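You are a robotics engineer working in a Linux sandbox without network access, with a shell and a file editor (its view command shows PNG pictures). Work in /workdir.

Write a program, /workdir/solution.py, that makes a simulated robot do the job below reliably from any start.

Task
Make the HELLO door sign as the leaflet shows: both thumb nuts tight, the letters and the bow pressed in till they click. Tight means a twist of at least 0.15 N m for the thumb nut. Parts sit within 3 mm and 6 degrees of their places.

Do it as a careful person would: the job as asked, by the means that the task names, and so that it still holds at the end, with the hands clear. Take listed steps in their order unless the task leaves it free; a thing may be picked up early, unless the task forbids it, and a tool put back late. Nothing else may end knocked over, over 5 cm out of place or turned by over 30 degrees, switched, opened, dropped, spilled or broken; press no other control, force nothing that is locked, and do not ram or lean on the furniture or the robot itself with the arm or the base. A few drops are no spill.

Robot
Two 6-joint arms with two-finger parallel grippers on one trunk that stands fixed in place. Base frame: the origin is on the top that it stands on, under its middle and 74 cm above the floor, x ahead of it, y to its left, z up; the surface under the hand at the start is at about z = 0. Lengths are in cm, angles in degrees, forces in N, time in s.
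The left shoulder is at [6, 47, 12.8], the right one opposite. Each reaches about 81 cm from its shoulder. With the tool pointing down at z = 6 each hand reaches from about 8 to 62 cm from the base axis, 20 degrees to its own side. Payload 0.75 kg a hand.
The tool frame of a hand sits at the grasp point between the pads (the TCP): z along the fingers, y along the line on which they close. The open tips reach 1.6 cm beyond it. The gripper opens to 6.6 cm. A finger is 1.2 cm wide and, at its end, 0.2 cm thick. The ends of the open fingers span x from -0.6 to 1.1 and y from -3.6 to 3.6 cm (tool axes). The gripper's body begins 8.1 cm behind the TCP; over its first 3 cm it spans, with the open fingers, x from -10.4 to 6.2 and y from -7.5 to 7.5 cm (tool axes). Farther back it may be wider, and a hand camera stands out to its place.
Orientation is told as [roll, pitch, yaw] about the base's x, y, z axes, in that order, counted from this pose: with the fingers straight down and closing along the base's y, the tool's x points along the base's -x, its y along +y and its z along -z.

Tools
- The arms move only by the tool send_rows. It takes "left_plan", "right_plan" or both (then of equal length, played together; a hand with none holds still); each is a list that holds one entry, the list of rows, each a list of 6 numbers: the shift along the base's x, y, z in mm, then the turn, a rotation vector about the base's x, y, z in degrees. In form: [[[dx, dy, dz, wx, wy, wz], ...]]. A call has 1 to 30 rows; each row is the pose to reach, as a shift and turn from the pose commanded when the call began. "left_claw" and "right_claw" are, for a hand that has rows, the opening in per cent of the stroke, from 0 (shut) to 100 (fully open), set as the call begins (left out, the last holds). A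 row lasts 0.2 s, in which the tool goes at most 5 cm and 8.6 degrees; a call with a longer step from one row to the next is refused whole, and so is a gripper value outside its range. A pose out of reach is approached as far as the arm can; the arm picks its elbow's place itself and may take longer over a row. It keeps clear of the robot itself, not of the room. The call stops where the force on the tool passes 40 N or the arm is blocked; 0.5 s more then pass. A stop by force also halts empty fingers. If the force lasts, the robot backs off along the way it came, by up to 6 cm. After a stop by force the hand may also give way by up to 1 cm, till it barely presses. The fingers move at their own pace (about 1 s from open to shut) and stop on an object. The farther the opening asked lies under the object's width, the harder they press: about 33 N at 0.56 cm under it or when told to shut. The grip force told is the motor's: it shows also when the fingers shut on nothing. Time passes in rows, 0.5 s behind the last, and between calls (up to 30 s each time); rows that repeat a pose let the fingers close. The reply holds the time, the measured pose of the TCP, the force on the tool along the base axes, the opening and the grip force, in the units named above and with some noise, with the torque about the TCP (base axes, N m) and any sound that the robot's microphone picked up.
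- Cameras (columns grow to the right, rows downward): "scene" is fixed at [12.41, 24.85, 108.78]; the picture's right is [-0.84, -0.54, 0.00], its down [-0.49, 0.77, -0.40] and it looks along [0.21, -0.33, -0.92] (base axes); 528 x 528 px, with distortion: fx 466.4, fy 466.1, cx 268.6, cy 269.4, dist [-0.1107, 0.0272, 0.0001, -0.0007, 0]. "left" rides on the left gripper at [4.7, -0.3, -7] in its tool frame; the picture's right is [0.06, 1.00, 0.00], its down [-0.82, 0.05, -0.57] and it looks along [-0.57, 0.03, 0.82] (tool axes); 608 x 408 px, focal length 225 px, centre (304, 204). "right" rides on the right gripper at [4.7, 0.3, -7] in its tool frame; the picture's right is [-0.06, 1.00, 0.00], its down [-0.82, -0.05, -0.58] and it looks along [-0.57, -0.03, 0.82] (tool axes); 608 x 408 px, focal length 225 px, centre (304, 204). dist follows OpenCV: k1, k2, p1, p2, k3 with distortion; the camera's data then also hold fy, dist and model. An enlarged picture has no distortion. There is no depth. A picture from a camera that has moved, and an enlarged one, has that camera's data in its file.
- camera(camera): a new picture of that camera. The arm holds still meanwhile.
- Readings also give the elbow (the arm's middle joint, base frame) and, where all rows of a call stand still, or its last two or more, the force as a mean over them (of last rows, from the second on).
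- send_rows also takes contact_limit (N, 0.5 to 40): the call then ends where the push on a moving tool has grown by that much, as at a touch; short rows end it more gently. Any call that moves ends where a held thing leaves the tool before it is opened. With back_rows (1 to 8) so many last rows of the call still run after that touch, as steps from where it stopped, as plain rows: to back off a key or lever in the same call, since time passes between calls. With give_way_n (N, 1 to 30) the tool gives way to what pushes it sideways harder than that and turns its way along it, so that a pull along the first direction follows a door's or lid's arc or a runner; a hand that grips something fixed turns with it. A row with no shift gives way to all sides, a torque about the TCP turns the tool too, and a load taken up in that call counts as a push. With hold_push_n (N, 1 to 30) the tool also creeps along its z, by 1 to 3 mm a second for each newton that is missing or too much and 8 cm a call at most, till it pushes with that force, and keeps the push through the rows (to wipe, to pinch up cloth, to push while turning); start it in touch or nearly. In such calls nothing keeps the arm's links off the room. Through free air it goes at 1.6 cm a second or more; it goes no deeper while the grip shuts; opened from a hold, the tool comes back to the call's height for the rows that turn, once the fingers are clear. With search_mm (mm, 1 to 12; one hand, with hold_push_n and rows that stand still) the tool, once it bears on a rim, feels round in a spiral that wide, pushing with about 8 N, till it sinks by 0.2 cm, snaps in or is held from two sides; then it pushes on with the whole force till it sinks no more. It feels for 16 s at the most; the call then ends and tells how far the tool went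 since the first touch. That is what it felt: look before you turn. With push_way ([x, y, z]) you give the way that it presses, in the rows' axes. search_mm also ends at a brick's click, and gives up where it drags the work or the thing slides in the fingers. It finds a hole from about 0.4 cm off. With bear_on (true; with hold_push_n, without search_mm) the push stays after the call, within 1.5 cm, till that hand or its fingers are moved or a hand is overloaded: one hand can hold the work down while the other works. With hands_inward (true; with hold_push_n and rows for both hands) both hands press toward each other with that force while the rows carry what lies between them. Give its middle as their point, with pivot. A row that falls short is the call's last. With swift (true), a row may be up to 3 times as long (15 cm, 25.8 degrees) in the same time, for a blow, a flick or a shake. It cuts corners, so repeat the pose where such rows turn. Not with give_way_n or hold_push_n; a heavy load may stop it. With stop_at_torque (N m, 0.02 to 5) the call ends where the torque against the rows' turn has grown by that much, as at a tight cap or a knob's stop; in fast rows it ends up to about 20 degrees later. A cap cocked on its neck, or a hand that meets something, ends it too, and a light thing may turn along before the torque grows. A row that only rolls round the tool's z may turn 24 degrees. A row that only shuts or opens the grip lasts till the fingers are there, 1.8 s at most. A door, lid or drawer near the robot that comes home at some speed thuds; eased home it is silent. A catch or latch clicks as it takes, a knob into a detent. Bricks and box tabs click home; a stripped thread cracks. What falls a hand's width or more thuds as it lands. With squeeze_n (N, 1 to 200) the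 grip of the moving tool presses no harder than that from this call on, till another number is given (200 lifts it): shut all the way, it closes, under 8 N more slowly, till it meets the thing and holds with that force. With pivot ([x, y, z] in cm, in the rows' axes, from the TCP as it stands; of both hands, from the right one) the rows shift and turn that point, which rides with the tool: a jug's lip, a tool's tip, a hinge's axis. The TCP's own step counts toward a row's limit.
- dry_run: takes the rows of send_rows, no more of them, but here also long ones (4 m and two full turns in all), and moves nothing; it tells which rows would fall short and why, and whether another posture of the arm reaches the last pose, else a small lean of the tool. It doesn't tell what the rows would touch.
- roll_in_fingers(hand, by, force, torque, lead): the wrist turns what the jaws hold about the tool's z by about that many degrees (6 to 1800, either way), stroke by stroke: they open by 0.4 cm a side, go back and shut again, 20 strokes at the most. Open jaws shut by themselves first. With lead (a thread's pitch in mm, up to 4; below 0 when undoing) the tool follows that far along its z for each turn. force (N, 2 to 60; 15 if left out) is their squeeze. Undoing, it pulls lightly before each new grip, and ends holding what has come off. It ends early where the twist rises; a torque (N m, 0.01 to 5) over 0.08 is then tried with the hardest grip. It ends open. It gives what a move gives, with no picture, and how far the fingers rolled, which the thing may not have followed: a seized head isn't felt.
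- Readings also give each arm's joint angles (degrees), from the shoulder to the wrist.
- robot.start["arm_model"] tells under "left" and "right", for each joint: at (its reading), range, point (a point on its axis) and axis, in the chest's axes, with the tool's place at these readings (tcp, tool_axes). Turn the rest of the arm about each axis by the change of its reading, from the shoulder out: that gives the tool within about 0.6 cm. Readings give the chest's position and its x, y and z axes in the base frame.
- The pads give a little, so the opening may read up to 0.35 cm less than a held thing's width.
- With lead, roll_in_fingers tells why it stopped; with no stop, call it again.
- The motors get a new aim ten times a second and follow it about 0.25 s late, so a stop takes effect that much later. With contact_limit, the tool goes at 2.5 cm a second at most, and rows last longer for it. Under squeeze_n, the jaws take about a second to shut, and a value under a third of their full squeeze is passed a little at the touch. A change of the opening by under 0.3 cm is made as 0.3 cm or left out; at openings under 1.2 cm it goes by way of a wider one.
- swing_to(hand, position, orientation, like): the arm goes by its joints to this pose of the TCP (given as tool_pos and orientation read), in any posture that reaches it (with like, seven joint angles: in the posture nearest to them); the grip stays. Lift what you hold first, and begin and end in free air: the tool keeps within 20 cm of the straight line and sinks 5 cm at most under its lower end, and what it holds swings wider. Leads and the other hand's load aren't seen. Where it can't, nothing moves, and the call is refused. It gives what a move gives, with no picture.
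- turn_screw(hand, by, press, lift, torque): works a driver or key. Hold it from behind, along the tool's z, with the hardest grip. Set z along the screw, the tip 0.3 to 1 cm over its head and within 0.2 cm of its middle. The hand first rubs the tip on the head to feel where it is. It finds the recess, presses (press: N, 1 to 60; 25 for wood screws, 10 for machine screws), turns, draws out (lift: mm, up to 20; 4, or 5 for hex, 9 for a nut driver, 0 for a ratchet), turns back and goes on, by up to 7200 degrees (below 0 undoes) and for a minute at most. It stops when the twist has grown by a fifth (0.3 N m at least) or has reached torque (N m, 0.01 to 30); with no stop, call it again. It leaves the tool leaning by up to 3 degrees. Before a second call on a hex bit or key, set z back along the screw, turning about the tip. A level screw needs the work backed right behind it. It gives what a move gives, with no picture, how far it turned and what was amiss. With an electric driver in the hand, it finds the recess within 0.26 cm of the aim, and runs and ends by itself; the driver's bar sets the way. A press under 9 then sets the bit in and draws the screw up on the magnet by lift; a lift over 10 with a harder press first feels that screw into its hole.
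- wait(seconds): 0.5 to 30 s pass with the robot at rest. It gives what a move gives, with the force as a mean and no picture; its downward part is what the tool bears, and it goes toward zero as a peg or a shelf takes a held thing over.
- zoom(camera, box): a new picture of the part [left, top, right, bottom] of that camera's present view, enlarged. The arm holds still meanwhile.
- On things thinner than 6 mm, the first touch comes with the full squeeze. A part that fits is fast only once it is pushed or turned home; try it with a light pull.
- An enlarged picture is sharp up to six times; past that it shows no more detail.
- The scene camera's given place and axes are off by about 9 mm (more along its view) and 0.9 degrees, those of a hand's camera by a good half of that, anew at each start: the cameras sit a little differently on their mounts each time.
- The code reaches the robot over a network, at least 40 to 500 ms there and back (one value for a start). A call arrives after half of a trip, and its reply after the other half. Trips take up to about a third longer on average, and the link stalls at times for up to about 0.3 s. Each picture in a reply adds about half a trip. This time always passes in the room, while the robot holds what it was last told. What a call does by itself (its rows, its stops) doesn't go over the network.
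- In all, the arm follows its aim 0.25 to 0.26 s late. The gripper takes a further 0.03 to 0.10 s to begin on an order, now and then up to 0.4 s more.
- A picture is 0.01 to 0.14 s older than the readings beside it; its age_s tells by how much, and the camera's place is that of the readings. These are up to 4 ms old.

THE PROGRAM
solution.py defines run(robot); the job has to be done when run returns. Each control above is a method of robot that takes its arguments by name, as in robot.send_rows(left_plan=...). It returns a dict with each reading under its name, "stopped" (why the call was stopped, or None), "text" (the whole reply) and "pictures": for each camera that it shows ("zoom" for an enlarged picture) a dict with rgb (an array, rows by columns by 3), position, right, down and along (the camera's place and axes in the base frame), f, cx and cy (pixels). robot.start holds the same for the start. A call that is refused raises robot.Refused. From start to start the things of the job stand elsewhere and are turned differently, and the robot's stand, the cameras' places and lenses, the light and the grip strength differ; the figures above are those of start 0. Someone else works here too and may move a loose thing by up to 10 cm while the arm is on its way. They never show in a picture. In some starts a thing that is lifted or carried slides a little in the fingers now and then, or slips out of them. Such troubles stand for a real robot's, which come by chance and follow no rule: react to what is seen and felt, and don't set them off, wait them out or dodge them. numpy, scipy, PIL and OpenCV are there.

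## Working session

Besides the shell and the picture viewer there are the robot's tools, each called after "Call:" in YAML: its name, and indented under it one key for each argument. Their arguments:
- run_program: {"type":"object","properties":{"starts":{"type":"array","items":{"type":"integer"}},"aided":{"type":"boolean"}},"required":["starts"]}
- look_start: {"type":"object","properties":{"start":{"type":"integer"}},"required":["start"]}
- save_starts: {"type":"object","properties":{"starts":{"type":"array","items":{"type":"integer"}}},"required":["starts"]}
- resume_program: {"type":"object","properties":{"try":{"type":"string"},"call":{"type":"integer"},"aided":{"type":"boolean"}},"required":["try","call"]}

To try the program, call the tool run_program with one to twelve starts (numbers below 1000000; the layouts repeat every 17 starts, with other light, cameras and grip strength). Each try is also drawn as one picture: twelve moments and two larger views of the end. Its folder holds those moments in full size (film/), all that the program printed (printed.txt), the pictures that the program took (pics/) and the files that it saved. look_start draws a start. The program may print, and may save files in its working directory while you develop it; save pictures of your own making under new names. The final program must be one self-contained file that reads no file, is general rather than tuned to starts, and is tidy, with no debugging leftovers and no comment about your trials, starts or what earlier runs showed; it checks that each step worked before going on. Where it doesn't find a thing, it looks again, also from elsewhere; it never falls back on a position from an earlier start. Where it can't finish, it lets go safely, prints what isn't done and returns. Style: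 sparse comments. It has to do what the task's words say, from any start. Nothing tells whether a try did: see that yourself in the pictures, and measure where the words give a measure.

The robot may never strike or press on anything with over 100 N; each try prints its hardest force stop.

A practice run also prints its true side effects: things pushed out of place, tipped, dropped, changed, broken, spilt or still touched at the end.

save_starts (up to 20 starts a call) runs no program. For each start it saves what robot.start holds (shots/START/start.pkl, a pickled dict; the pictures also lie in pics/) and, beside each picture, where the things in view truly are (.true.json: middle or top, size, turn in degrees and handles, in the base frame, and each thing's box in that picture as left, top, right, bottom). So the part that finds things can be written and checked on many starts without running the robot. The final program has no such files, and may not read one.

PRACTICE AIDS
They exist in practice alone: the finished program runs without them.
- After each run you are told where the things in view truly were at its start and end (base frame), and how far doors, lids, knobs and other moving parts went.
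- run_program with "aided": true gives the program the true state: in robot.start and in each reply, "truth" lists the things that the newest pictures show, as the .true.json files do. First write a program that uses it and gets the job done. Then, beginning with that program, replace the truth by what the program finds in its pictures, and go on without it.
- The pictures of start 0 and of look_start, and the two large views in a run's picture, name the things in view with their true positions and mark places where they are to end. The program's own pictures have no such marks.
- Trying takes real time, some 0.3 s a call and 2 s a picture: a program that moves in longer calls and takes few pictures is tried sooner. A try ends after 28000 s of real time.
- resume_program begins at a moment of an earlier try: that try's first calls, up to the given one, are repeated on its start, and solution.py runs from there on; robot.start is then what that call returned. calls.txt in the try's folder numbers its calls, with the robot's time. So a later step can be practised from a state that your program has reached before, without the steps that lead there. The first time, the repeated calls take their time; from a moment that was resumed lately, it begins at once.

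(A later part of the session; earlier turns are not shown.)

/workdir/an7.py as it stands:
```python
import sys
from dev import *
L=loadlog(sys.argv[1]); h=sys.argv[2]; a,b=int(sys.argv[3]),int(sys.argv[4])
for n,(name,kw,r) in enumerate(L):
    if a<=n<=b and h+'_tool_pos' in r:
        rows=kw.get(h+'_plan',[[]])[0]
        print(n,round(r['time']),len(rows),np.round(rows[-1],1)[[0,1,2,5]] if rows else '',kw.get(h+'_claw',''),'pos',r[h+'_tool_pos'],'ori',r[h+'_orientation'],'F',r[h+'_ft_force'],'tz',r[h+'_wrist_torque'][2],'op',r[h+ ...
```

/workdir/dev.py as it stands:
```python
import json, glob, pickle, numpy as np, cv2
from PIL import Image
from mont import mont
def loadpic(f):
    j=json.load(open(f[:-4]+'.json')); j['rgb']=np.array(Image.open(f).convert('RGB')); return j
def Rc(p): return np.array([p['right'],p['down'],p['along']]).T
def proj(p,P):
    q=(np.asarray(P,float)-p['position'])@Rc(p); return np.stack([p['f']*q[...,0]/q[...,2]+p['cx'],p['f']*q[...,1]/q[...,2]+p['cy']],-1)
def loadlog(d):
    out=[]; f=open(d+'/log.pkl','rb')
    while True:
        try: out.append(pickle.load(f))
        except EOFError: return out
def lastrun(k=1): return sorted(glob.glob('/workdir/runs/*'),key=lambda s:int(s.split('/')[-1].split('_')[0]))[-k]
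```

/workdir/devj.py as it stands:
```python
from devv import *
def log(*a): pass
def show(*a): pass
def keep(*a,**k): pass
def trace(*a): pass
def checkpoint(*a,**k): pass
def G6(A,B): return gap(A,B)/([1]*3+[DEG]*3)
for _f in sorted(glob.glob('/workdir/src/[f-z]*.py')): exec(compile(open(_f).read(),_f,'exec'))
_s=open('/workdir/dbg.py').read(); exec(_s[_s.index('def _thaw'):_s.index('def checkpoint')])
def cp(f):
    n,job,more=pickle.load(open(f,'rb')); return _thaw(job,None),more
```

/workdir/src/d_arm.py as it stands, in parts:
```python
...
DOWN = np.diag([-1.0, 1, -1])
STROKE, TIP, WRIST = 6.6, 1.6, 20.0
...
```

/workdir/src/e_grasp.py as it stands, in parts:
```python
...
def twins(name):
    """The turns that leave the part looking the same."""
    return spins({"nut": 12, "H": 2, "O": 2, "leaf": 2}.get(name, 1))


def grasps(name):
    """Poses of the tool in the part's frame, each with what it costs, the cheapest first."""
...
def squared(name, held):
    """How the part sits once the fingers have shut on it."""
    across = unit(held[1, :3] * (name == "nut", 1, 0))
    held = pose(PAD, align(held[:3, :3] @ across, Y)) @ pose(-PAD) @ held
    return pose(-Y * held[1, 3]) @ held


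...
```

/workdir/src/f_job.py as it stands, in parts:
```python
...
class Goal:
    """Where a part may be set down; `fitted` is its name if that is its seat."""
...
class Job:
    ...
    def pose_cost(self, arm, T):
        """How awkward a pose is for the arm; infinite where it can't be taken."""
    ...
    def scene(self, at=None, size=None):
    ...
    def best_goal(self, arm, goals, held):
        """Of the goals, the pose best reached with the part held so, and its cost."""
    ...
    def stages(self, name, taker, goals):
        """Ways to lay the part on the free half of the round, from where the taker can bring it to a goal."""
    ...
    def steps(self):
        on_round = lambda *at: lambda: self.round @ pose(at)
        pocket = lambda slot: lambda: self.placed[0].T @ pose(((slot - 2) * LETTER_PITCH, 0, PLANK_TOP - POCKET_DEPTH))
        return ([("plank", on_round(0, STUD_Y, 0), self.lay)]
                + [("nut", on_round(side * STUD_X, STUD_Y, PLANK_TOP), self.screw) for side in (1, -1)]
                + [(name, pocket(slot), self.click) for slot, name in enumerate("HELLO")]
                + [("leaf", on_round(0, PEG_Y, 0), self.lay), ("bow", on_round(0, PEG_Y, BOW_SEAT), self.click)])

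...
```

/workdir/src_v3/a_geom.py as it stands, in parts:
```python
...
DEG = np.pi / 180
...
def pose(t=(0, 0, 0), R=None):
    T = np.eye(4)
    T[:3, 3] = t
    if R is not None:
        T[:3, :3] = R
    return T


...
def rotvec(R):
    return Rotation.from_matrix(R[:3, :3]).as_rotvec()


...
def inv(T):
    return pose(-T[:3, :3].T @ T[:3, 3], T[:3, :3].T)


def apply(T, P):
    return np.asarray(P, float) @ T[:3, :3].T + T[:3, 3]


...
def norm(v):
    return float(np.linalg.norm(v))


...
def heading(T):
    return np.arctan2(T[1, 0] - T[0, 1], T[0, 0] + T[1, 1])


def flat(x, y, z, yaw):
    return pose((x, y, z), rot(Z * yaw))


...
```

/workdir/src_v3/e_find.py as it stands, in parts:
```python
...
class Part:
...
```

Call:
run_program:
  starts: [1,3,4,8,9,10,11,12,13,14,15,16]

```text
start 1: the program ran to its end; ended at 1194 s after 608 calls; force stops 0; side effects: none; picture: runs/026_start1/film.png
truly, at the start (base frame, cm): sign plank middle [50.5, 20.5, 1.5], turned -90.0 degrees; leaf spray middle [39.5, 21.0, 1.7], turned -86.0 degrees; thumb nut middle [28.2, -49.5, 2.0], turned 70.0 degrees; thumb nut middle [53.3, -35.9, 2.0], turned 112.0 degrees; h-shaped letter middle [51.4, -30.5, 1.8], turned 100.0 degrees; e-shaped letter middle [52.8, -46.5, 1.8], turned 135.0 degrees; l-shaped letter middle [43.9, -34.1, 1.8], turned -113.0 degrees; l-shaped letter middle [25.6, -33.1, 1.8], turned 68.0 degrees; o-shaped letter middle [49.1, -55.6, 1.6], turned 78.0 degrees; yellow bow middle [31.8, 16.2, 2.2], turned 89.0 degrees; door round middle [38.4, -9.0, 2.5], turned -90.0 degrees
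truly, at the end (base frame, cm): sign plank middle [35.9, -8.6, 2.7], turned -90.0 degrees; leaf spray middle [46.4, -8.7, 2.9], turned 90.0 degrees; thumb nut middle [35.8, -21.8, 4.4], turned -21.0 degrees; thumb nut middle [35.9, 4.4, 4.4], turned 39.0 degrees; h-shaped letter middle [36.0, -0.2, 3.7], turned 90.0 degrees; e-shaped letter middle [36.0, -4.4, 3.7], turned -91.0 degrees; l-shaped letter middle [35.9, -8.6, 3.7], turned -90.0 degrees; l-shaped letter middle [35.9, -12.8, 3.7], turned -90.0 degrees; o-shaped letter middle [35.9, -17.0, 3.7], turned -90.0 degrees; yellow bow middle [45.2, -8.7, 4.2], turned -91.0 degrees
The sign is made.

start 3: the program ran to its end; ended at 1203 s after 586 calls; force stops 0; side effects: none; picture: runs/026_start3/film.png
truly, at the start (base frame, cm): sign plank middle [50.5, 20.5, 1.5], turned -90.0 degrees; leaf spray middle [37.9, 25.5, 1.7], turned 80.0 degrees; thumb nut middle [26.0, -44.8, 2.0], turned -132.0 degrees; thumb nut middle [46.6, -54.3, 2.0], turned -168.0 degrees; h-shaped letter middle [56.2, -35.4, 1.6], turned -76.0 degrees; e-shaped letter middle [34.6, -34.1, 1.8], turned -116.0 degrees; l-shaped letter middle [36.2, -54.0, 1.8], turned -28.0 degrees; l-shaped letter middle [45.4, -44.1, 1.8], turned 90.0 degrees; o-shaped letter middle [25.8, -28.8, 1.8], turned 104.0 degrees; yellow bow middle [23.1, 13.0, 2.2], turned -28.0 degrees; door round middle [38.4, -9.0, 2.5], turned -90.0 degrees; sign board middle [38.0, -9.0, 1.4], turned -90.0 degrees
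truly, at the end (base frame, cm): sign plank middle [35.8, -9.2, 2.7], turned -90.0 degrees; leaf spray middle [46.4, -9.2, 2.9], turned -90.0 degrees; thumb nut middle [35.8, -22.3, 4.4], turned 132.0 degrees; thumb nut middle [35.9, 3.9, 4.4], turned 25.0 degrees; h-shaped letter middle [35.8, -0.8, 3.7], turned -89.0 degrees; e-shaped letter middle [35.8, -5.0, 3.7], turned -90.0 degrees; l-shaped letter middle [35.8, -13.4, 3.7], turned -90.0 degrees; l-shaped letter middle [35.8, -9.2, 3.7], turned -91.0 degrees; o-shaped letter middle [35.8, -17.6, 3.7], turned -90.0 degrees; yellow bow middle [45.1, -9.2, 4.2], turned -91.0 degrees
The sign is made.

start 4: the program ran to its end; ended at 1176 s after 574 calls; force stops 0; side effects: none; picture: runs/026_start4/film.png
truly, at the start (base frame, cm): sign plank middle [49.3, 21.6, 1.5], turned 93.0 degrees; leaf spray middle [36.0, 12.9, 1.7], turned -51.0 degrees; thumb nut middle [52.4, -35.5, 2.0], turned 153.0 degrees; thumb nut middle [35.2, -35.5, 2.0], turned -178.0 degrees; h-shaped letter middle [35.9, -55.6, 1.8], turned -42.0 degrees; e-shaped letter middle [23.4, -36.3, 1.8], turned 179.0 degrees; l-shaped letter middle [40.6, -38.9, 1.8], turned -154.0 degrees; l-shaped letter middle [53.8, -55.3, 1.8], turned 169.0 degrees; o-shaped letter middle [27.9, -55.4, 1.8], turned 6.0 degrees; yellow bow middle [19.8, 11.9, 2.5], turned 178.0 degrees; door round middle [38.4, -14.0, 2.5], turned -90.0 degrees; sign board middle [38.0, -14.0, 1.4], turned -90.0 degrees
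truly, at the end (base frame, cm): sign plank middle [35.6, -14.4, 2.7], turned -91.0 degrees; leaf spray middle [46.0, -14.6, 2.9], turned -91.0 degrees; thumb nut middle [35.3, -27.6, 4.4], turned 56.0 degrees; thumb nut middle [35.7, -1.4, 4.4], turned 25.0 degrees; h-shaped letter middle [35.7, -6.0, 3.7], turned 89.0 degrees; e-shaped letter middle [35.6, -10.2, 3.7], turned -91.0 degrees; l-shaped letter middle [35.5, -18.6, 3.7], turned -91.0 degrees; l-shaped letter middle [35.6, -14.4, 3.7], turned -90.0 degrees; o-shaped letter middle [35.4, -22.8, 3.7], turned -91.0 degrees; yellow bow middle [44.8, -14.6, 4.2], turned -91.0 degrees; door round middle [38.4, -14.5, 2.5], turned -91.0 degrees; sign board middle [38.0, -14.1, 1.4], turned -90.0 degrees
The sign is made.

start 8: the program ran to its end; ended at 1105 s after 615 calls; force stops 0; side effects: none; picture: runs/026_start8/film.png
truly, at the start (base frame, cm): sign plank middle [55.2, 29.2, 1.5], turned 75.0 degrees; leaf spray middle [38.6, 21.1, 1.7], turned -86.0 degrees; thumb nut middle [41.3, -53.4, 2.0], turned 92.0 degrees; thumb nut middle [31.6, -41.6, 2.0], turned 149.0 degrees; h-shaped letter middle [53.4, -48.1, 1.8], turned -12.0 degrees; e-shaped letter middle [34.8, -49.9, 1.8], turned -64.0 degrees; l-shaped letter middle [21.0, -29.2, 1.8], turned -166.0 degrees; l-shaped letter middle [49.9, -38.5, 1.8], turned -179.0 degrees; o-shaped letter middle [23.4, -41.6, 1.8], turned 150.0 degrees; yellow bow middle [19.4, 17.3, 2.5], turned -12.0 degrees; door round middle [38.4, -9.0, 2.5], turned -90.0 degrees; sign board middle [38.0, -9.0, 1.4], turned -90.0 degrees
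truly, at the end (base frame, cm): sign plank middle [35.6, -9.6, 2.7], turned -85.0 degrees; leaf spray middle [46.1, -8.6, 2.9], turned 95.0 degrees; thumb nut middle [34.5, 3.5, 4.4], turned 88.0 degrees; thumb nut middle [36.7, -22.6, 4.4], turned 62.0 degrees; h-shaped letter middle [34.9, -1.2, 3.7], turned -85.0 degrees; e-shaped letter middle [35.3, -5.4, 3.7], turned -85.0 degrees; l-shaped letter middle [36.0, -13.8, 3.7], turned -86.0 degrees; l-shaped letter middle [35.6, -9.6, 3.7], turned -85.0 degrees; o-shaped letter middle [36.3, -17.9, 3.7], turned 95.0 degrees; yellow bow middle [44.8, -8.8, 4.2], turned -86.0 degrees
The sign is made.

start 9: the program ran to its end; ended at 1197 s after 602 calls; force stops 0; side effects: none; picture: runs/026_start9/film.png
truly, at the start (base frame, cm): sign plank middle [51.2, 26.6, 1.5], turned 75.0 degrees; leaf spray middle [39.5, 21.0, 1.7], turned -86.0 degrees; thumb nut middle [43.4, -34.4, 2.0], turned 19.0 degrees; thumb nut middle [36.2, -30.3, 2.0], turned -33.0 degrees; h-shaped letter middle [40.9, -40.0, 1.8], turned 18.0 degrees; e-shaped letter middle [20.4, -35.1, 1.8], turned -149.0 degrees; l-shaped letter middle [29.9, -31.9, 1.8], turned 31.0 degrees; l-shaped letter middle [41.9, -27.9, 1.8], turned -98.0 degrees; o-shaped letter middle [37.6, -47.8, 1.8], turned 165.0 degrees; yellow bow middle [23.2, 21.8, 2.2], turned 78.0 degrees; door round middle [38.4, -9.0, 2.5], turned -90.0 degrees; sign board middle [38.0, -9.0, 1.4], turned -90.0 degrees
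truly, at the end (base frame, cm): sign plank middle [35.6, -9.4, 2.7], turned -87.0 degrees; leaf spray middle [46.1, -8.8, 2.9], turned 94.0 degrees; thumb nut middle [34.8, 3.6, 4.4], turned -18.0 degrees; thumb nut middle [36.4, -22.6, 4.4], turned -117.0 degrees; h-shaped letter middle [35.1, -1.0, 3.7], turned -86.0 degrees; e-shaped letter middle [35.4, -5.2, 3.7], turned -87.0 degrees; l-shaped letter middle [35.6, -9.4, 3.7], turned -86.0 degrees; l-shaped letter middle [35.9, -13.6, 3.7], turned -87.0 degrees; o-shaped letter middle [36.1, -17.8, 3.7], turned 93.0 degrees; yellow bow middle [44.9, -8.9, 4.2], turned -87.0 degrees
The sign is made.

start 10: the program ran to its end; ended at 963 s after 451 calls; force stops 0; side effects: none; picture: runs/026_start10/film.png
truly, at the start (base frame, cm): sign plank middle [50.5, 20.5, 1.5], turned -90.0 degrees; leaf spray middle [39.5, 21.0, 1.7], turned -86.0 degrees; thumb nut middle [43.9, -29.4, 2.0], turned -34.0 degrees; thumb nut middle [36.3, -47.9, 2.0], turned -142.0 degrees; h-shaped letter middle [22.4, -29.1, 1.8], turned -23.0 degrees; e-shaped letter middle [42.1, -51.2, 1.8], turned -19.0 degrees; l-shaped letter middle [19.2, -37.3, 1.4], turned 105.0 degrees; l-shaped letter middle [26.3, -45.8, 1.8], turned 122.0 degrees; o-shaped letter middle [57.2, -34.0, 1.4], turned -72.0 degrees; yellow bow middle [26.0, 13.4, 2.6], turned 104.0 degrees; door round middle [38.4, -9.0, 2.5], turned -90.0 degrees; sign board middle [38.0, -9.0, 1.4], turned -90.0 degrees
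truly, at the end (base frame, cm): sign plank middle [35.4, -8.7, 2.7], turned -92.0 degrees; leaf spray middle [39.5, 21.0, 1.7], turned -86.0 degrees; thumb nut middle [35.0, -21.8, 4.4], turned -126.0 degrees; thumb nut middle [35.8, 4.4, 4.4], turned 160.0 degrees; h-shaped letter middle [35.7, -0.3, 3.7], turned -92.0 degrees; e-shaped letter middle [35.5, -4.5, 3.7], turned -92.0 degrees; l-shaped letter middle [19.0, -37.3, 1.3], turned 105.0 degrees; l-shaped letter middle [35.4, -8.7, 3.7], turned -92.0 degrees; o-shaped letter middle [57.3, -34.1, 1.4], turned -72.0 degrees; yellow bow middle [26.0, 13.4, 2.6], turned 104.0 degrees
Stopped: the L could not be picked up. Not fitted: L, O, leaf, bow

start 11: the program ran to its end; ended at 1225 s after 606 calls; force stops 1, the hardest at 42 N; side effects: none; picture: runs/026_start11/film.png
truly, at the start (base frame, cm): sign plank middle [50.5, 20.5, 1.5], turned -90.0 degrees; leaf spray middle [39.5, 21.0, 1.7], turned -86.0 degrees; thumb nut middle [36.0, -51.5, 2.0], turned -86.0 degrees; thumb nut middle [40.1, -56.3, 1.1], turned 117.0 degrees; h-shaped letter middle [26.2, -42.8, 1.8], turned 35.0 degrees; e-shaped letter middle [47.0, -57.2, 1.3], turned -174.0 degrees; l-shaped letter middle [54.6, -32.1, 1.8], turned 164.0 degrees; l-shaped letter middle [17.9, -28.3, 1.0], turned 109.0 degrees; o-shaped letter middle [54.0, -45.3, 1.8], turned 5.0 degrees; yellow bow middle [18.0, 17.7, 1.7], turned 3.0 degrees; door round middle [38.4, -9.0, 2.5], turned -90.0 degrees; sign board middle [38.0, -9.0, 1.4], turned -90.0 degrees
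truly, at the end (base frame, cm): sign plank middle [35.9, -9.3, 2.7], turned -89.0 degrees; leaf spray middle [46.3, -9.2, 2.9], turned 91.0 degrees; thumb nut middle [36.0, -22.4, 4.4], turned 179.0 degrees; thumb nut middle [35.6, 3.8, 4.4], turned 82.0 degrees; h-shaped letter middle [35.8, -0.9, 3.7], turned -89.0 degrees; e-shaped letter middle [35.8, -5.1, 3.7], turned -90.0 degrees; l-shaped letter middle [35.9, -13.5, 3.7], turned -89.0 degrees; l-shaped letter middle [35.9, -9.3, 3.7], turned -90.0 degrees; o-shaped letter middle [36.0, -17.7, 3.7], turned 91.0 degrees; yellow bow middle [45.1, -9.1, 4.2], turned -89.0 degrees
The sign is made.

start 12: the program ran to its end; ended at 1231 s after 605 calls; force stops 0; side effects: none; picture: runs/026_start12/film.png
truly, at the start (base frame, cm): sign plank middle [50.5, 20.5, 1.5], turned -90.0 degrees; leaf spray middle [39.5, 21.0, 1.7], turned -86.0 degrees; thumb nut middle [36.5, -34.6, 2.0], turned 90.0 degrees; thumb nut middle [19.2, -27.8, 1.1], turned 22.0 degrees; h-shaped letter middle [36.0, -47.3, 1.8], turned -129.0 degrees; e-shaped letter middle [44.3, -56.6, 1.4], turned 6.0 degrees; l-shaped letter middle [25.3, -29.6, 1.8], turned 0.0 degrees; l-shaped letter middle [51.5, -30.6, 1.8], turned 76.0 degrees; o-shaped letter middle [52.5, -40.7, 1.8], turned 50.0 degrees; yellow bow middle [23.1, 19.1, 3.1], turned 139.0 degrees; door round middle [38.4, -9.0, 2.5], turned -90.0 degrees; sign board middle [38.0, -9.0, 1.4], turned -90.0 degrees; door sign leaflet middle [69.3, -11.4, 13.3], turned -90.0 degrees
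truly, at the end (base frame, cm): sign plank middle [35.5, -9.4, 2.7], turned -90.0 degrees; leaf spray middle [46.0, -9.5, 2.9], turned 90.0 degrees; thumb nut middle [35.4, -22.5, 4.4], turned 11.0 degrees; thumb nut middle [35.6, 3.7, 4.4], turned -83.0 degrees; h-shaped letter middle [35.5, -1.0, 3.7], turned -91.0 degrees; e-shaped letter middle [35.5, -5.2, 3.7], turned -90.0 degrees; l-shaped letter middle [35.5, -9.4, 3.7], turned -90.0 degrees; l-shaped letter middle [35.5, -13.6, 3.7], turned -90.0 degrees; o-shaped letter middle [35.5, -17.8, 3.7], turned -91.0 degrees; yellow bow middle [44.8, -9.4, 4.2], turned -91.0 degrees
The sign is made.

start 13: the program ran to its end; ended at 1085 s after 563 calls; force stops 0; side effects: none; picture: runs/026_start13/film.png
truly, at the start (base frame, cm): sign plank middle [47.8, 29.4, 1.5], turned -90.0 degrees; leaf spray middle [35.3, 19.4, 1.7], turned 121.0 degrees; thumb nut middle [22.9, -38.7, 2.0], turned -165.0 degrees; thumb nut middle [31.4, -50.4, 2.0], turned -10.0 degrees; h-shaped letter middle [54.2, -50.4, 1.8], turned 66.0 degrees; e-shaped letter middle [33.3, -31.5, 1.8], turned 29.0 degrees; l-shaped letter middle [25.0, -47.9, 1.8], turned 154.0 degrees; l-shaped letter middle [44.8, -50.4, 1.8], turned -83.0 degrees; o-shaped letter middle [41.7, -42.0, 1.8], turned -164.0 degrees; yellow bow middle [20.9, 19.6, 1.6], turned 106.0 degrees; door round middle [38.4, -9.0, 2.5], turned -90.0 degrees; sign board middle [38.0, -9.0, 1.4], turned -90.0 degrees
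truly, at the end (base frame, cm): sign plank middle [35.6, -8.6, 2.7], turned -88.0 degrees; leaf spray middle [46.2, -8.3, 2.9], turned -89.0 degrees; thumb nut middle [35.9, -21.7, 4.4], turned 102.0 degrees; thumb nut middle [35.3, 4.5, 4.4], turned -173.0 degrees; h-shaped letter middle [35.4, -0.2, 3.7], turned 92.0 degrees; e-shaped letter middle [35.5, -4.4, 3.7], turned -88.0 degrees; l-shaped letter middle [35.8, -12.8, 3.7], turned -89.0 degrees; l-shaped letter middle [35.6, -8.6, 3.7], turned -88.0 degrees; o-shaped letter middle [35.9, -17.0, 3.7], turned 92.0 degrees; yellow bow middle [44.9, -8.3, 4.2], turned -89.0 degrees
The sign is made.

start 14: the program ran to its end; ended at 1177 s after 620 calls; force stops 0; side effects: none; picture: runs/026_start14/film.png
truly, at the start (base frame, cm): sign plank middle [50.5, 20.5, 1.5], turned -90.0 degrees; leaf spray middle [40.3, 22.9, 1.7], turned -72.0 degrees; thumb nut middle [31.3, -29.6, 2.0], turned -68.0 degrees; thumb nut middle [40.3, -31.2, 2.0], turned 164.0 degrees; h-shaped letter middle [29.6, -42.3, 1.8], turned -91.0 degrees; e-shaped letter middle [25.7, -49.2, 1.8], turned 163.0 degrees; l-shaped letter middle [37.4, -40.9, 1.8], turned -180.0 degrees; l-shaped letter middle [37.0, -56.2, 1.5], turned 149.0 degrees; o-shaped letter middle [51.3, -32.0, 1.8], turned 96.0 degrees; yellow bow middle [19.8, 21.9, 1.8], turned -117.0 degrees; door round middle [38.4, -9.0, 2.5], turned -90.0 degrees; sign board middle [38.0, -9.0, 1.4], turned -90.0 degrees
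truly, at the end (base frame, cm): sign plank middle [35.9, -9.2, 2.7], turned -87.0 degrees; leaf spray middle [46.3, -8.7, 2.9], turned 93.0 degrees; thumb nut middle [35.1, 3.8, 4.4], turned -34.0 degrees; thumb nut middle [36.6, -22.3, 4.4], turned 72.0 degrees; h-shaped letter middle [35.4, -0.8, 3.7], turned -87.0 degrees; e-shaped letter middle [35.6, -5.0, 3.7], turned -87.0 degrees; l-shaped letter middle [35.9, -9.2, 3.7], turned -87.0 degrees; l-shaped letter middle [36.1, -13.3, 3.7], turned -87.0 degrees; o-shaped letter middle [36.3, -17.5, 3.7], turned -88.0 degrees; yellow bow middle [45.1, -8.7, 4.2], turned -87.0 degrees
The sign is made.

start 15: the program ran to its end; ended at 75 s after 45 calls; force stops 0; side effects: none; picture: runs/026_start15/film.png
truly, at the start (base frame, cm): sign plank middle [56.2, 27.5, 1.5], turned -179.0 degrees; leaf spray middle [34.5, 17.6, 1.7], turned -88.0 degrees; thumb nut middle [38.7, -47.0, 2.0], turned -81.0 degrees; thumb nut middle [20.8, -30.8, 2.0], turned 154.0 degrees; h-shaped letter middle [53.3, -47.4, 1.8], turned 132.0 degrees; e-shaped letter middle [43.1, -55.6, 1.6], turned 123.0 degrees; l-shaped letter middle [49.1, -38.4, 1.8], turned 103.0 degrees; l-shaped letter middle [38.9, -37.8, 1.8], turned 36.0 degrees; o-shaped letter middle [21.4, -43.4, 1.8], turned -122.0 degrees; yellow bow middle [20.8, 12.2, 2.5], turned -179.0 degrees; door round middle [38.4, -9.0, 2.5], turned -90.0 degrees; sign board middle [38.0, -9.0, 1.4], turned -90.0 degrees
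truly, at the end (base frame, cm): sign plank middle [56.2, 27.5, 1.5], turned -179.0 degrees; leaf spray middle [34.5, 17.6, 1.7], turned -88.0 degrees; thumb nut middle [38.7, -47.0, 2.0], turned -81.0 degrees; thumb nut middle [20.8, -30.8, 2.0], turned 154.0 degrees; h-shaped letter middle [53.3, -47.4, 1.8], turned 132.0 degrees; e-shaped letter middle [43.1, -55.6, 1.6], turned 123.0 degrees; l-shaped letter middle [49.1, -38.4, 1.8], turned 103.0 degrees; l-shaped letter middle [38.9, -37.8, 1.8], turned 36.0 degrees; o-shaped letter middle [21.4, -43.4, 1.8], turned -122.0 degrees; yellow bow middle [20.8, 12.2, 2.5], turned -179.0 degrees
Stopped: the plank could not be picked up. Not fitted: plank, nut, nut, H, E, L, L, O, leaf, bow

start 16: the program ran to its end; ended at 1184 s after 608 calls; force stops 0; side effects: none; picture: runs/026_start16/film.png
truly, at the start (base frame, cm): sign plank middle [50.5, 20.5, 1.5], turned -90.0 degrees; leaf spray middle [39.5, 21.0, 1.7], turned -86.0 degrees; thumb nut middle [49.3, -54.3, 2.0], turned -165.0 degrees; thumb nut middle [39.2, -53.8, 2.0], turned 130.0 degrees; h-shaped letter middle [31.5, -48.4, 1.8], turned 59.0 degrees; e-shaped letter middle [35.7, -31.5, 1.8], turned 126.0 degrees; l-shaped letter middle [18.2, -37.9, 0.9], turned -173.0 degrees; l-shaped letter middle [49.6, -31.9, 1.8], turned 74.0 degrees; o-shaped letter middle [55.3, -49.8, 1.8], turned -150.0 degrees; yellow bow middle [23.0, 17.3, 2.7], turned 11.0 degrees; door round middle [38.4, -9.0, 2.5], turned -90.0 degrees; sign board middle [38.0, -9.0, 1.4], turned -90.0 degrees
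truly, at the end (base frame, cm): sign plank middle [35.3, -9.1, 2.7], turned -92.0 degrees; leaf spray middle [45.8, -9.5, 2.9], turned -92.0 degrees; thumb nut middle [35.9, 4.0, 4.4], turned 18.0 degrees; thumb nut middle [34.9, -22.2, 4.4], turned 10.0 degrees; h-shaped letter middle [35.6, -0.7, 3.7], turned -92.0 degrees; e-shaped letter middle [35.5, -4.9, 3.7], turned -93.0 degrees; l-shaped letter middle [35.1, -13.3, 3.7], turned -92.0 degrees; l-shaped letter middle [35.3, -9.1, 3.7], turned -92.0 degrees; o-shaped letter middle [35.0, -17.5, 3.7], turned 87.0 degrees; yellow bow middle [44.7, -9.5, 4.2], turned -92.0 degrees
The sign is made.
```

```bash
cd /workdir; cp solution.py good_026.py; sed -n '/checkpoint step6/,$p' runs/026_start10/log.txt | cut -c1-170 | head -24; echo; sed -n '/checkpoint step0/,$p' runs/026_start15/log.txt | cut -c1-170 | head -8; echo; grep -B8 -A6 "passed its limit" runs/026_start11/log.txt | cut -c1-150; grep -c SLIP runs/026_start*/log.txt | tr '\n' ' '; ls runs/026_start10 | grep -E "^k04[012]"
```

```text
[408 893s] checkpoint step6
[412 903s] inspect L [ 18.63 -37.85   1.17] [('L', 0.93, array([ 18.85, -37.49,   1.21]), 15)]
[413 905s]   <send_rows> right hand out of reach, approached as far as the arm can: row 2 (row 2: the arm would meet the robot's body; short by 1.2 cm and 3.0 degrees)
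[413 905s] stopped right None ['right hand out of reach, approached as far as the arm can']
[416 909s] inspect L [ 18.85 -37.49   1.21] [('L', 0.93, array([ 18.81, -37.5 ,   1.19]), 15)]
[417 910s]   <send_rows> right hand out of reach, approached as far as the arm can: row 2 (row 2: the arm would meet the robot's body; short by 0.8 cm and 2.0 degrees)
[417 910s] stopped right None ['right hand out of reach, approached as far as the arm can']
[420 914s] inspect L [ 18.81 -37.5    1.19] [('L', 0.93, array([ 18.81, -37.47,   1.2 ]), 15)]
[421 916s]   <send_rows> right hand out of reach, approached as far as the arm can: row 2 (row 2: the arm would meet the robot's body; short by 1.0 cm and 3.0 degrees)
[421 916s] stopped right None ['right hand out of reach, approached as far as the arm can']
[424 920s] inspect L [ 18.81 -37.47   1.2 ] [('L', 0.94, array([ 18.8 , -37.48,   1.17]), 16)]
[425 922s]   <send_rows> right hand out of reach, approached as far as the arm can: row 2 (row 2: the arm would meet the robot's body; short by 0.9 cm and 3.0 degrees)
[425 922s] stopped right None ['right hand out of reach, approached as far as the arm can']
[428 926s] inspect L [ 18.8  -37.48   1.17] [('L', 0.94, array([ 18.79, -37.48,   1.17]), 16)]
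[429 928s]   <send_rows> right hand out of reach, approached as far as the arm can: row 2 (row 2: the arm would meet the robot's body; short by 1.3 cm and 4.0 degrees)
[429 928s] stopped right None ['right hand out of reach, approached as far as the arm can']
[432 931s] inspect L [ 18.79 -37.48   1.17] [('L', 0.93, array([ 18.81, -37.47,   1.21]), 16)]
[433 933s]   <send_rows> right hand out of reach, approached as far as the arm can: row 2 (row 2: the arm would meet the robot's body; short by 0.9 cm and 3.0 degrees)
[433 933s] stopped right None ['right hand out of reach, approached as far as the arm can']
[436 937s] inspect L [ 18.81 -37.47   1.21] [('L', 0.93, array([ 18.81, -37.49,   1.23]), 16)]
[437 939s]   <send_rows> right hand out of reach, approached as far as the arm can: row 2 (row 2: the arm would meet the robot's body; short by 1.0 cm and 3.0 degrees)
[437 939s] stopped right None ['right hand out of reach, approached as far as the arm can']
[440 942s] inspect L [ 18.81 -37.49   1.23] [('L', 0.93, array([ 18.81, -37.49,   1.18]), 16)]
[441 944s]   <send_rows> right hand out of reach, approached as far as the arm can: row 2 (row 2: the arm would meet the robot's body; short by 0.9 cm and 3.0 degrees)

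[22 39s] checkpoint step0
[24 45s] known [('plank', 0.94, array([56.1, 28.6,  2. ])), ('leaf', 0.89, array([34.3, 18.4,  2.9])), ('bow', 0.91, array([20.5, 13.5,  2.6]))]
[26 50s] inspect plank [56.11 28.58  2.  ] [('plank', 0.84, array([56.26, 28.77,  1.49]), 4)]
[28 52s] inspect plank [56.26 28.77  1.49] [('plank', 0.84, array([56.28, 28.72,  1.45]), 4)]
[30 55s] inspect plank [56.28 28.72  1.45] [('plank', 0.84, array([56.27, 28.74,  1.46]), 4)]
[32 57s] inspect plank [56.27 28.74  1.46] [('plank', 0.84, array([56.27, 28.73,  1.45]), 4)]
[34 60s] inspect plank [56.27 28.73  1.45] [('plank', 0.84, array([56.28, 28.74,  1.46]), 4)]
[36 62s] inspect plank [56.28 28.74  1.46] [('plank', 0.83, array([56.26, 28.73,  1.42]), 4)]

[398 832s] seated? E 0.87 578 [ 0.02 -0.01  0.17  0.2   0.41 -0.39]
[402 839s]   <send_rows> heard: snap
[402 839s] pressed 14 [ 6.04  9.24 17.38] [35.88 -6.17  6.12]
[403 841s] SNAPPED True [-0.05  0.02  0.1  -0.03  0.43 -0.06]
[406 844s] seated? E 0.85 568 [ 0.02 -0.03  0.06  0.15  0.7  -0.34]
[406 844s] checkpoint step5
[409 850s] inspect L [ 17.69 -28.87   1.36] [('L', 0.94, array([ 17.55, -29.09,   0.93]), 2)]
[411 852s] pre-grasp L 0.3 0.87 [-0.07 -0.   -0.19  0.13  2.47  0.34] 0.2 0.74 [0. 0. 0.]
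[413 856s]   <send_rows> stopped in row 5 (right hand): the force on the tool passed its limit at 42 N (the readings are from after the stop); the com
[413 856s] stopped right stopped in row 5 (right hand): the force on the tool passed its limit at 42 N (the readings are from after the stop); the com
[418 863s] at grasp [-0.19 -0.14 -0.32  0.55 -0.57  0.01]
[419 866s] gripped 4.3 [-0.13 -0.35 -0.31  0.94 -0.66 -0.48]
[420 867s] checkpoint held5
[425 881s] round 0.99 335 [-0.02  0.06  0.   -0.22 -0.12  0.05] [0.02 0.01 0.01 0.05 0.09 0.08]
[426 881s] in hand L 0.84 368 [ 0.06  0.01  0.05  0.56 -0.34  0.3 ] [0.19 0.16 0.12]
[426 881s] sign 0.98 290 [ 0.04  0.01  0.03 -0.01 -0.1  -0.01] [0.02 0.01 0.02 0.11 0.09 0.07]
runs/026_start1/log.txt:0 runs/026_start10/log.txt:0 runs/026_start11/log.txt:1 runs/026_start12/log.txt:1 runs/026_start13/log.txt:0 runs/026_start14/log.txt:0 runs/026_start15/log.txt:0 runs/026_start16/log.txt:0 runs/026_start3/log.txt:0 runs/026_start4/log.txt:1 runs/026_start8/log.txt:0 runs/026_start9/log.txt:1 k0408_113_seated.pkl
k0412_114_inspect.pkl
k0416_115_inspect.pkl
k0420_116_inspect.pkl
k0424_117_inspect.pkl
k0428_118_inspect.pkl
```

```bash
cd /workdir && for s in 11 12 4 9; do echo "-- $s"; grep -B7 -A7 "SLIP" runs/026_start$s/log.txt | grep -v -E "^\S+ \S+ (stopped|sign|known)" | cut -c1-150; done; python3 an7.py runs/026_start11 right 409 419 | cut -c1-190;  python3 an7.py runs/026_start10 right 411 414 | cut -c1-190
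```

```text
-- 11
[26 52s] inspect plank [51.  19.1  1.3] [('plank', 0.82, array([51.05, 19.19,  1.42]), 1)]
[28 54s] pre-grasp plank 3.2 0.91 [ 0.02 -0.1   0.03 -0.64 -0.03 -0.01] 0.3 1.45 [-18.82   0.   179.01]
[30 58s] at grasp [ 0.01  0.07 -0.1   0.02 -0.03  0.17]
[31 60s] gripped 5.75 [ 0.02  0.04 -0.11  0.02 -0.03  0.16]
[32 63s]   <send_rows> stopped in row 6 (left hand): the held thing left the tool; the commanded pose is now the measured one
[32 63s] SLIP plank
[39 79s] inspect plank [51.02 19.26  1.37] [('plank', 0.83, array([50.97, 19.24,  1.41]), 1)]
[41 82s] pre-grasp plank 3.2 0.92 [ 0.   -0.11  0.03 -0.86 -0.09  0.02] 0.3 1.44 [-18.82   0.   179.01]
[44 87s] at grasp [-0.03  0.09 -0.16  0.07  0.17 -0.14]
[45 89s] gripped 5.75 [-0.02  0.07 -0.16  0.18 -0.02 -0.14]
[49 97s] in hand plank 0.92 495 [-0.01 -0.01 -0.09  0.49 -0.1  -0.19] [0.31 0.08 0.05]
[52 103s] staged [-0.01 -0.02  0.21  0.02 -0.14 -0.03]
[58 118s] inspect plank [31.31 -7.71  2.49] [('plank', 0.86, array([31.43, -7.55,  2.57]), 0)]
-- 12
[541 1112s] inspect bow [26.14 -3.11  4.26] [('bow', 0.93, array([26.04, -2.94,  4.48]), 24)]
[543 1116s] pre-grasp bow 1.8 0.88 [-0.05 -0.13  0.02 -0.83 -0.91 -0.26] 22.8 4.48 [0. 0. 0.]
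[546 1121s] at grasp [ 0.05 -0.04  0.19 -0.01  0.01  0.03]
[547 1124s] gripped 1.16 [-0.    0.    0.14 -0.11 -0.09 -0.  ]
[548 1126s] checkpoint held9
[551 1141s]   <send_rows> stopped in row 30 (right hand): the held thing left the tool; the commanded pose is now the measured one
[551 1141s] SLIP bow
[555 1147s] round 0.76 270 [ 0.13 -0.06  0.05 -0.2  -0.1  -0.34] [0.04 0.01 0.02 0.1  0.14 0.13]
[556 1147s] seated? bow 0.15 269 [-0.03 -1.54  0.68 -1.94  0.2  -0.83]
[560 1153s] inspect bow [39.3  -8.92  5.13] [('bow', 0.86, array([39.33, -8.89,  5.22]), 39)]
[562 1157s] pre-grasp bow 13.9 0.86 [-0.15  0.13  0.03  0.06  0.2   0.27] 39.0 5.15 [24.  0.  0.]
[564 1160s] at grasp [ 0.04  0.03 -0.12 -0.37  0.21 -0.09]
[565 1163s] gripped 1.27 [ 0.02 -0.22 -0.41  0.23  0.08 -0.25]
[568 1168s] in hand bow 0.63 127 [-0.22 -0.19  0.03 -0.58  2.29  0.45] [1.32 1.07 0.29]
-- 4
[26 53s] inspect plank [50.23 21.4   1.36] [('plank', 0.8, array([49.81, 21.75,  1.61]), 1)]
[29 61s] pre-grasp plank 10.2 0.94 [-0.02  0.05  0.04  0.72  0.13  0.16] 1.5 1.65 [-37.42   0.   176.07]
[32 67s] at grasp [-0.06 -0.06  0.05  0.07 -0.03  0.32]
[33 69s] gripped 5.77 [-0.09 -0.09  0.04  0.11 -0.13  0.23]
[34 72s]   <send_rows> stopped in row 6 (left hand): the held thing left the tool; the commanded pose is now the measured one
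[34 72s] SLIP plank
[40 84s] inspect plank [49.39 21.84  1.62] [('plank', 0.83, array([49.37, 21.72,  1.57]), 0)]
[42 87s] pre-grasp plank 9.7 0.85 [ 0.02 -0.18  0.07  0.8  -0.16  0.14] 0.9 1.64 [-37.42   0.   176.07]
[46 94s] at grasp [-0.02  0.08 -0.04 -0.27 -0.04 -0.07]
[47 96s] gripped 5.77 [-0.01  0.06 -0.04 -0.15 -0.04  0.12]
[52 110s] in hand plank 0.93 458 [ 0.02  0.   -0.02  1.31 -0.13  0.09] [0.37 0.13 0.05]
[55 116s] staged [-0.04 -0.   -0.07 -0.14  0.02 -0.11]
[61 132s] inspect plank [ 31.4  -11.24   2.74] [('plank', 0.87, array([ 31.11, -10.98,   2.58]), 1)]
-- 9
[440 873s] PECK L 0.01 [ 35.28 -13.09] [-2.7 -2.6  5.2]
[441 890s]   <send_rows> the right tool went since the first touch: [0.17, -0.6, -0.49]
[442 891s] felt [ 0.2  1.4 -2. ]
[442 891s] PECK L 0.46 [ 35.48 -13.64] [ 0.2  1.4 -2. ]
[442 891s] ENTERED L 0 [ 0.5   0.24 -0.02  0.49  1.03  0.29]
[442 891s] down [ 0.5   0.24 -0.02  0.49  1.03  0.29] [ 0.2  1.4 -2. ]
[445 895s] seated? L 0.91 366 [ 0.38  0.27  0.16 -0.07  1.37  0.96]
[445 895s] SLIP L
[449 901s] round 0.99 340 [ 0.37  0.18 -0.   -0.38  0.08  0.62] [0.02 0.01 0.01 0.06 0.1  0.1 ]
[450 901s] seated? L 0.97 367 [ 0.05  0.    0.1  -0.16 -0.3   0.23]
[451 901s] seated? L 0.97 367 [ 0.05  0.    0.09 -0.15 -0.26  0.23]
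[455 909s] pressed 14 [ 1.34  2.47 13.12] [ 35.41 -13.23   6.16]
[457 913s]   <send_rows> heard: snap
[457 913s] pressed 22 [ 0.88  1.59 23.23] [ 35.43 -13.23   6.08]
[458 914s] SNAPPED True [-0.01 -0.03  0.07  0.54 -0.67 -0.14]
410 852 6 [  1.   -6.4 -66.1  -0. ] 83.33333333333334 pos [17.6, -29.42, 5.33] ori [0.9, -2.1, 107.2] F [0.7, -1.1, -1.3] tz 0.02 op 5.47 0.1 j6 -54.3
412 854 4 [  0.2   2.  -12.9   0.3]  pos [17.73, -29.08, 4.1] ori [0.8, -0.2, 107.1] F [1.7, 1.8, -2.8] tz -0.06 op 5.47 0.1 j6 -51.5
413 856 5 [ -0.   -0.3 -20.2  -0. ]  pos [17.67, -29.2, 2.49] ori [0.6, -0.1, 106.7] F [-2.4, 0.8, 4.8] tz -0.04 op 5.42 0.1 j6 -50.8
414 857 4 [ 1.5  2.9 -0.2  0.6]  pos [17.6, -29.12, 2.48] ori [0.5, 0.0, 107.5] F [-0.9, -1.9, -1.1] tz 0.0 op 5.47 0.0 j6 -51.0
415 859 4 [ 0.5 -0.5 -3.3 -0.1]  pos [17.7, -28.95, 2.45] ori [0.1, -0.5, 107.1] F [-3.2, -1.7, 13.2] tz -0.05 op 5.4 0.1 j6 -50.8
416 860 4 [-0.2 -1.1 -1.5  0.1]  pos [17.73, -28.95, 2.46] ori [0.1, -0.8, 107.1] F [-5.1, -3.7, 16.8] tz -0.17 op 5.35 0.1 j6 -51.4
417 862 4 [-0.3 -0.8 -1.2  0.1]  pos [17.71, -28.95, 2.45] ori [0.0, -0.7, 107.1] F [-6.0, -1.8, 15.9] tz -0.14 op 5.38 0.0 j6 -51.1
418 863 4 [ 0.  -0.3 -0.9  0.1]  pos [17.71, -28.96, 2.45] ori [0.1, -0.7, 107.3] F [-5.7, -2.4, 15.6] tz -0.09 op 5.4 0.1 j6 -51.4
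419 866 7 [0. 0. 0. 0.] 0.0 pos [17.93, -28.94, 2.44] ori [-0.3, -0.8, 107.8] F [-1.4, -1.2, 8.2] tz 0.02 op 4.3 33.1 j6 -52.1
411 903 9 [-30.9 -55.6  -1.6  38.2] 100.0 pos [18.62, -37.72, 11.78] ori [0.0, 8.0, 103.8] F [1.9, 2.7, 3.1] tz -0.03 op 6.59 0.0 j6 -56.6
413 905 7 [ -9.2  -0.5 -61.5   1.5] 83.33333333333334 pos [18.36, -37.72, 9.36] ori [-6.7, 6.0, 103.1] F [5.6, 4.6, 1.9] tz -0.03 op 5.51 0.1 j6 -51.6
414 907 4 [-0.1  0.1 14.1  0.1]  pos [18.2, -37.74, 10.83] ori [-7.5, 5.5, 103.6] F [1.0, -1.5, -0.4] tz 0.0 op 5.51 0.1 j6 -52.3
```

```bash
cd /workdir && cat > g_plank.py <<'EOF'
from devj import *
j,m=cp('runs/026_start15/cp_step0.pkl')
t=json.load(open(glob.glob('shots/0/pics/*scene.true.json')[0]))
t=t if isinstance(t,list) else t.get('things',t)
for x in t:
    if 'board' in x['name'] or 'leaflet' in x['name'] or 'round' in x['name']: print(x)
print(j.round[:3,3],heading(j.round)/DEG)
name,seat,_=j.steps()[0]
goals=[Goal(seat()@S,name) for S in twins(name)]
for yaw in (-179,1):
  part=Part('plank',flat(56.27,28.74,.85,yaw*DEG))
  for G,c in grasps('plank'):
    T=part.T@G
    print(yaw,(rotvec(G@pose(R=DOWN))/DEG).round(),round(c,1),round(j.pose_cost(j.left,T),1),round(norm(apply(T,-Z*WRIST)-j.left.shoulder),1), [round(j.best_goal(j.left,g,squared(name,inv(G)))[1],1) for g in (goals,j.stages(name,j.right,goals))])
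  break
EOF
python3 g_plank.py; python3 - <<'EOF'
import json,glob
for s in range(17):
    t=json.load(open(glob.glob(f'/workdir/shots/{s}/pics/*scene.true.json')[0])); t=t if isinstance(t,list) else t['things']
    print(s,[(x['centre'],x['yaw']) for x in t if 'plank' in x['name'] or 'leaflet' in x['name']],end='; ')
EOF
```

```text
{'name': 'door round', 'centre': [38.4, -9.0, 2.5], 'size': [31.0, 32.8, 3.4], 'yaw': -90.0, 'tilt': 0, 'foot_top_z': [0.8, 4.2], 'box': [193, 229, 317, 346]}
{'name': 'sign board', 'centre': [38.0, -9.0, 1.4], 'size': [92.0, 35.0, 2.7], 'yaw': -90.0, 'tilt': 0, 'foot_top_z': [0.0, 2.7], 'box': [84, 134, 393, 490]}
[37.499 -7.783  2.1  ] -89.93809095043113
-179 [0. 0. 0.] 0.0 0.9 54.1 [inf, inf]
-179 [  0.   0. 180.] 0.0 0.0 54.7 [inf, inf]
-179 [  0. -12.   0.] 1.8 inf 58.1 [inf, np.float64(0.3)]
-179 [ 0. 12.  0.] 1.8 0.6 50.0 [inf, inf]
-179 [ 19.  -0. 179.] 1.8 0.2 50.7 [inf, inf]
-179 [-19.   0. 179.] 1.8 inf 58.7 [inf, np.float64(0.2)]
-179 [  0. -24.   0.] 7.1 inf 61.8 [np.float64(1.5), np.float64(0.9)]
-179 [ 0. 24.  0.] 7.1 0.9 46.0 [inf, inf]
-179 [ 37.  -0. 176.] 7.1 0.9 46.6 [inf, inf]
-179 [-37.   0. 176.] 7.1 inf 62.4 [np.float64(1.1), np.float64(0.9)]
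-179 [  0. -36.   0.] 16.0 inf 65.2 [np.float64(2.1), np.float64(2.1)]
-179 [ 0. 36.  0.] 16.0 inf 42.3 [inf, inf]
-179 [ 56.  -0. 171.] 16.0 2.1 42.8 [inf, inf]
-179 [-56.   0. 171.] 16.0 inf 65.8 [np.float64(2.1), np.float64(2.1)]
0 [([50.5, 20.5, 1.5], -90.0)]; 1 [([50.5, 20.5, 1.5], -90.0)]; 2 [([50.5, 20.5, 1.5], -90.0)]; 3 [([50.5, 20.5, 1.5], -90.0)]; 4 [([49.3, 21.6, 1.5], 93.0)]; 5 [([50.5, 20.5, 1.5], -90.0)]; 6 [([56.5, 28.2, 1.3], -94.0)]; 7 [([50.5, 28.2, 1.5], -91.0)]; 8 [([55.2, 29.2, 1.5], 75.0)]; 9 [([51.2, 26.6, 1.5], 75.0)]; 10 [([50.5, 20.5, 1.5], -90.0)]; 11 [([50.5, 20.5, 1.5], -90.0)]; 12 [([50.5, 20.5, 1.5], -90.0), ([69.3, -11.4, 13.3], -90.0)]; 13 [([47.8, 29.4, 1.5], -90.0)]; 14 [([50.5, 20.5, 1.5], -90.0)]; 15 [([56.2, 27.5, 1.5], -179.0)]; 16 [([50.5, 20.5, 1.5], -90.0)]; 
```

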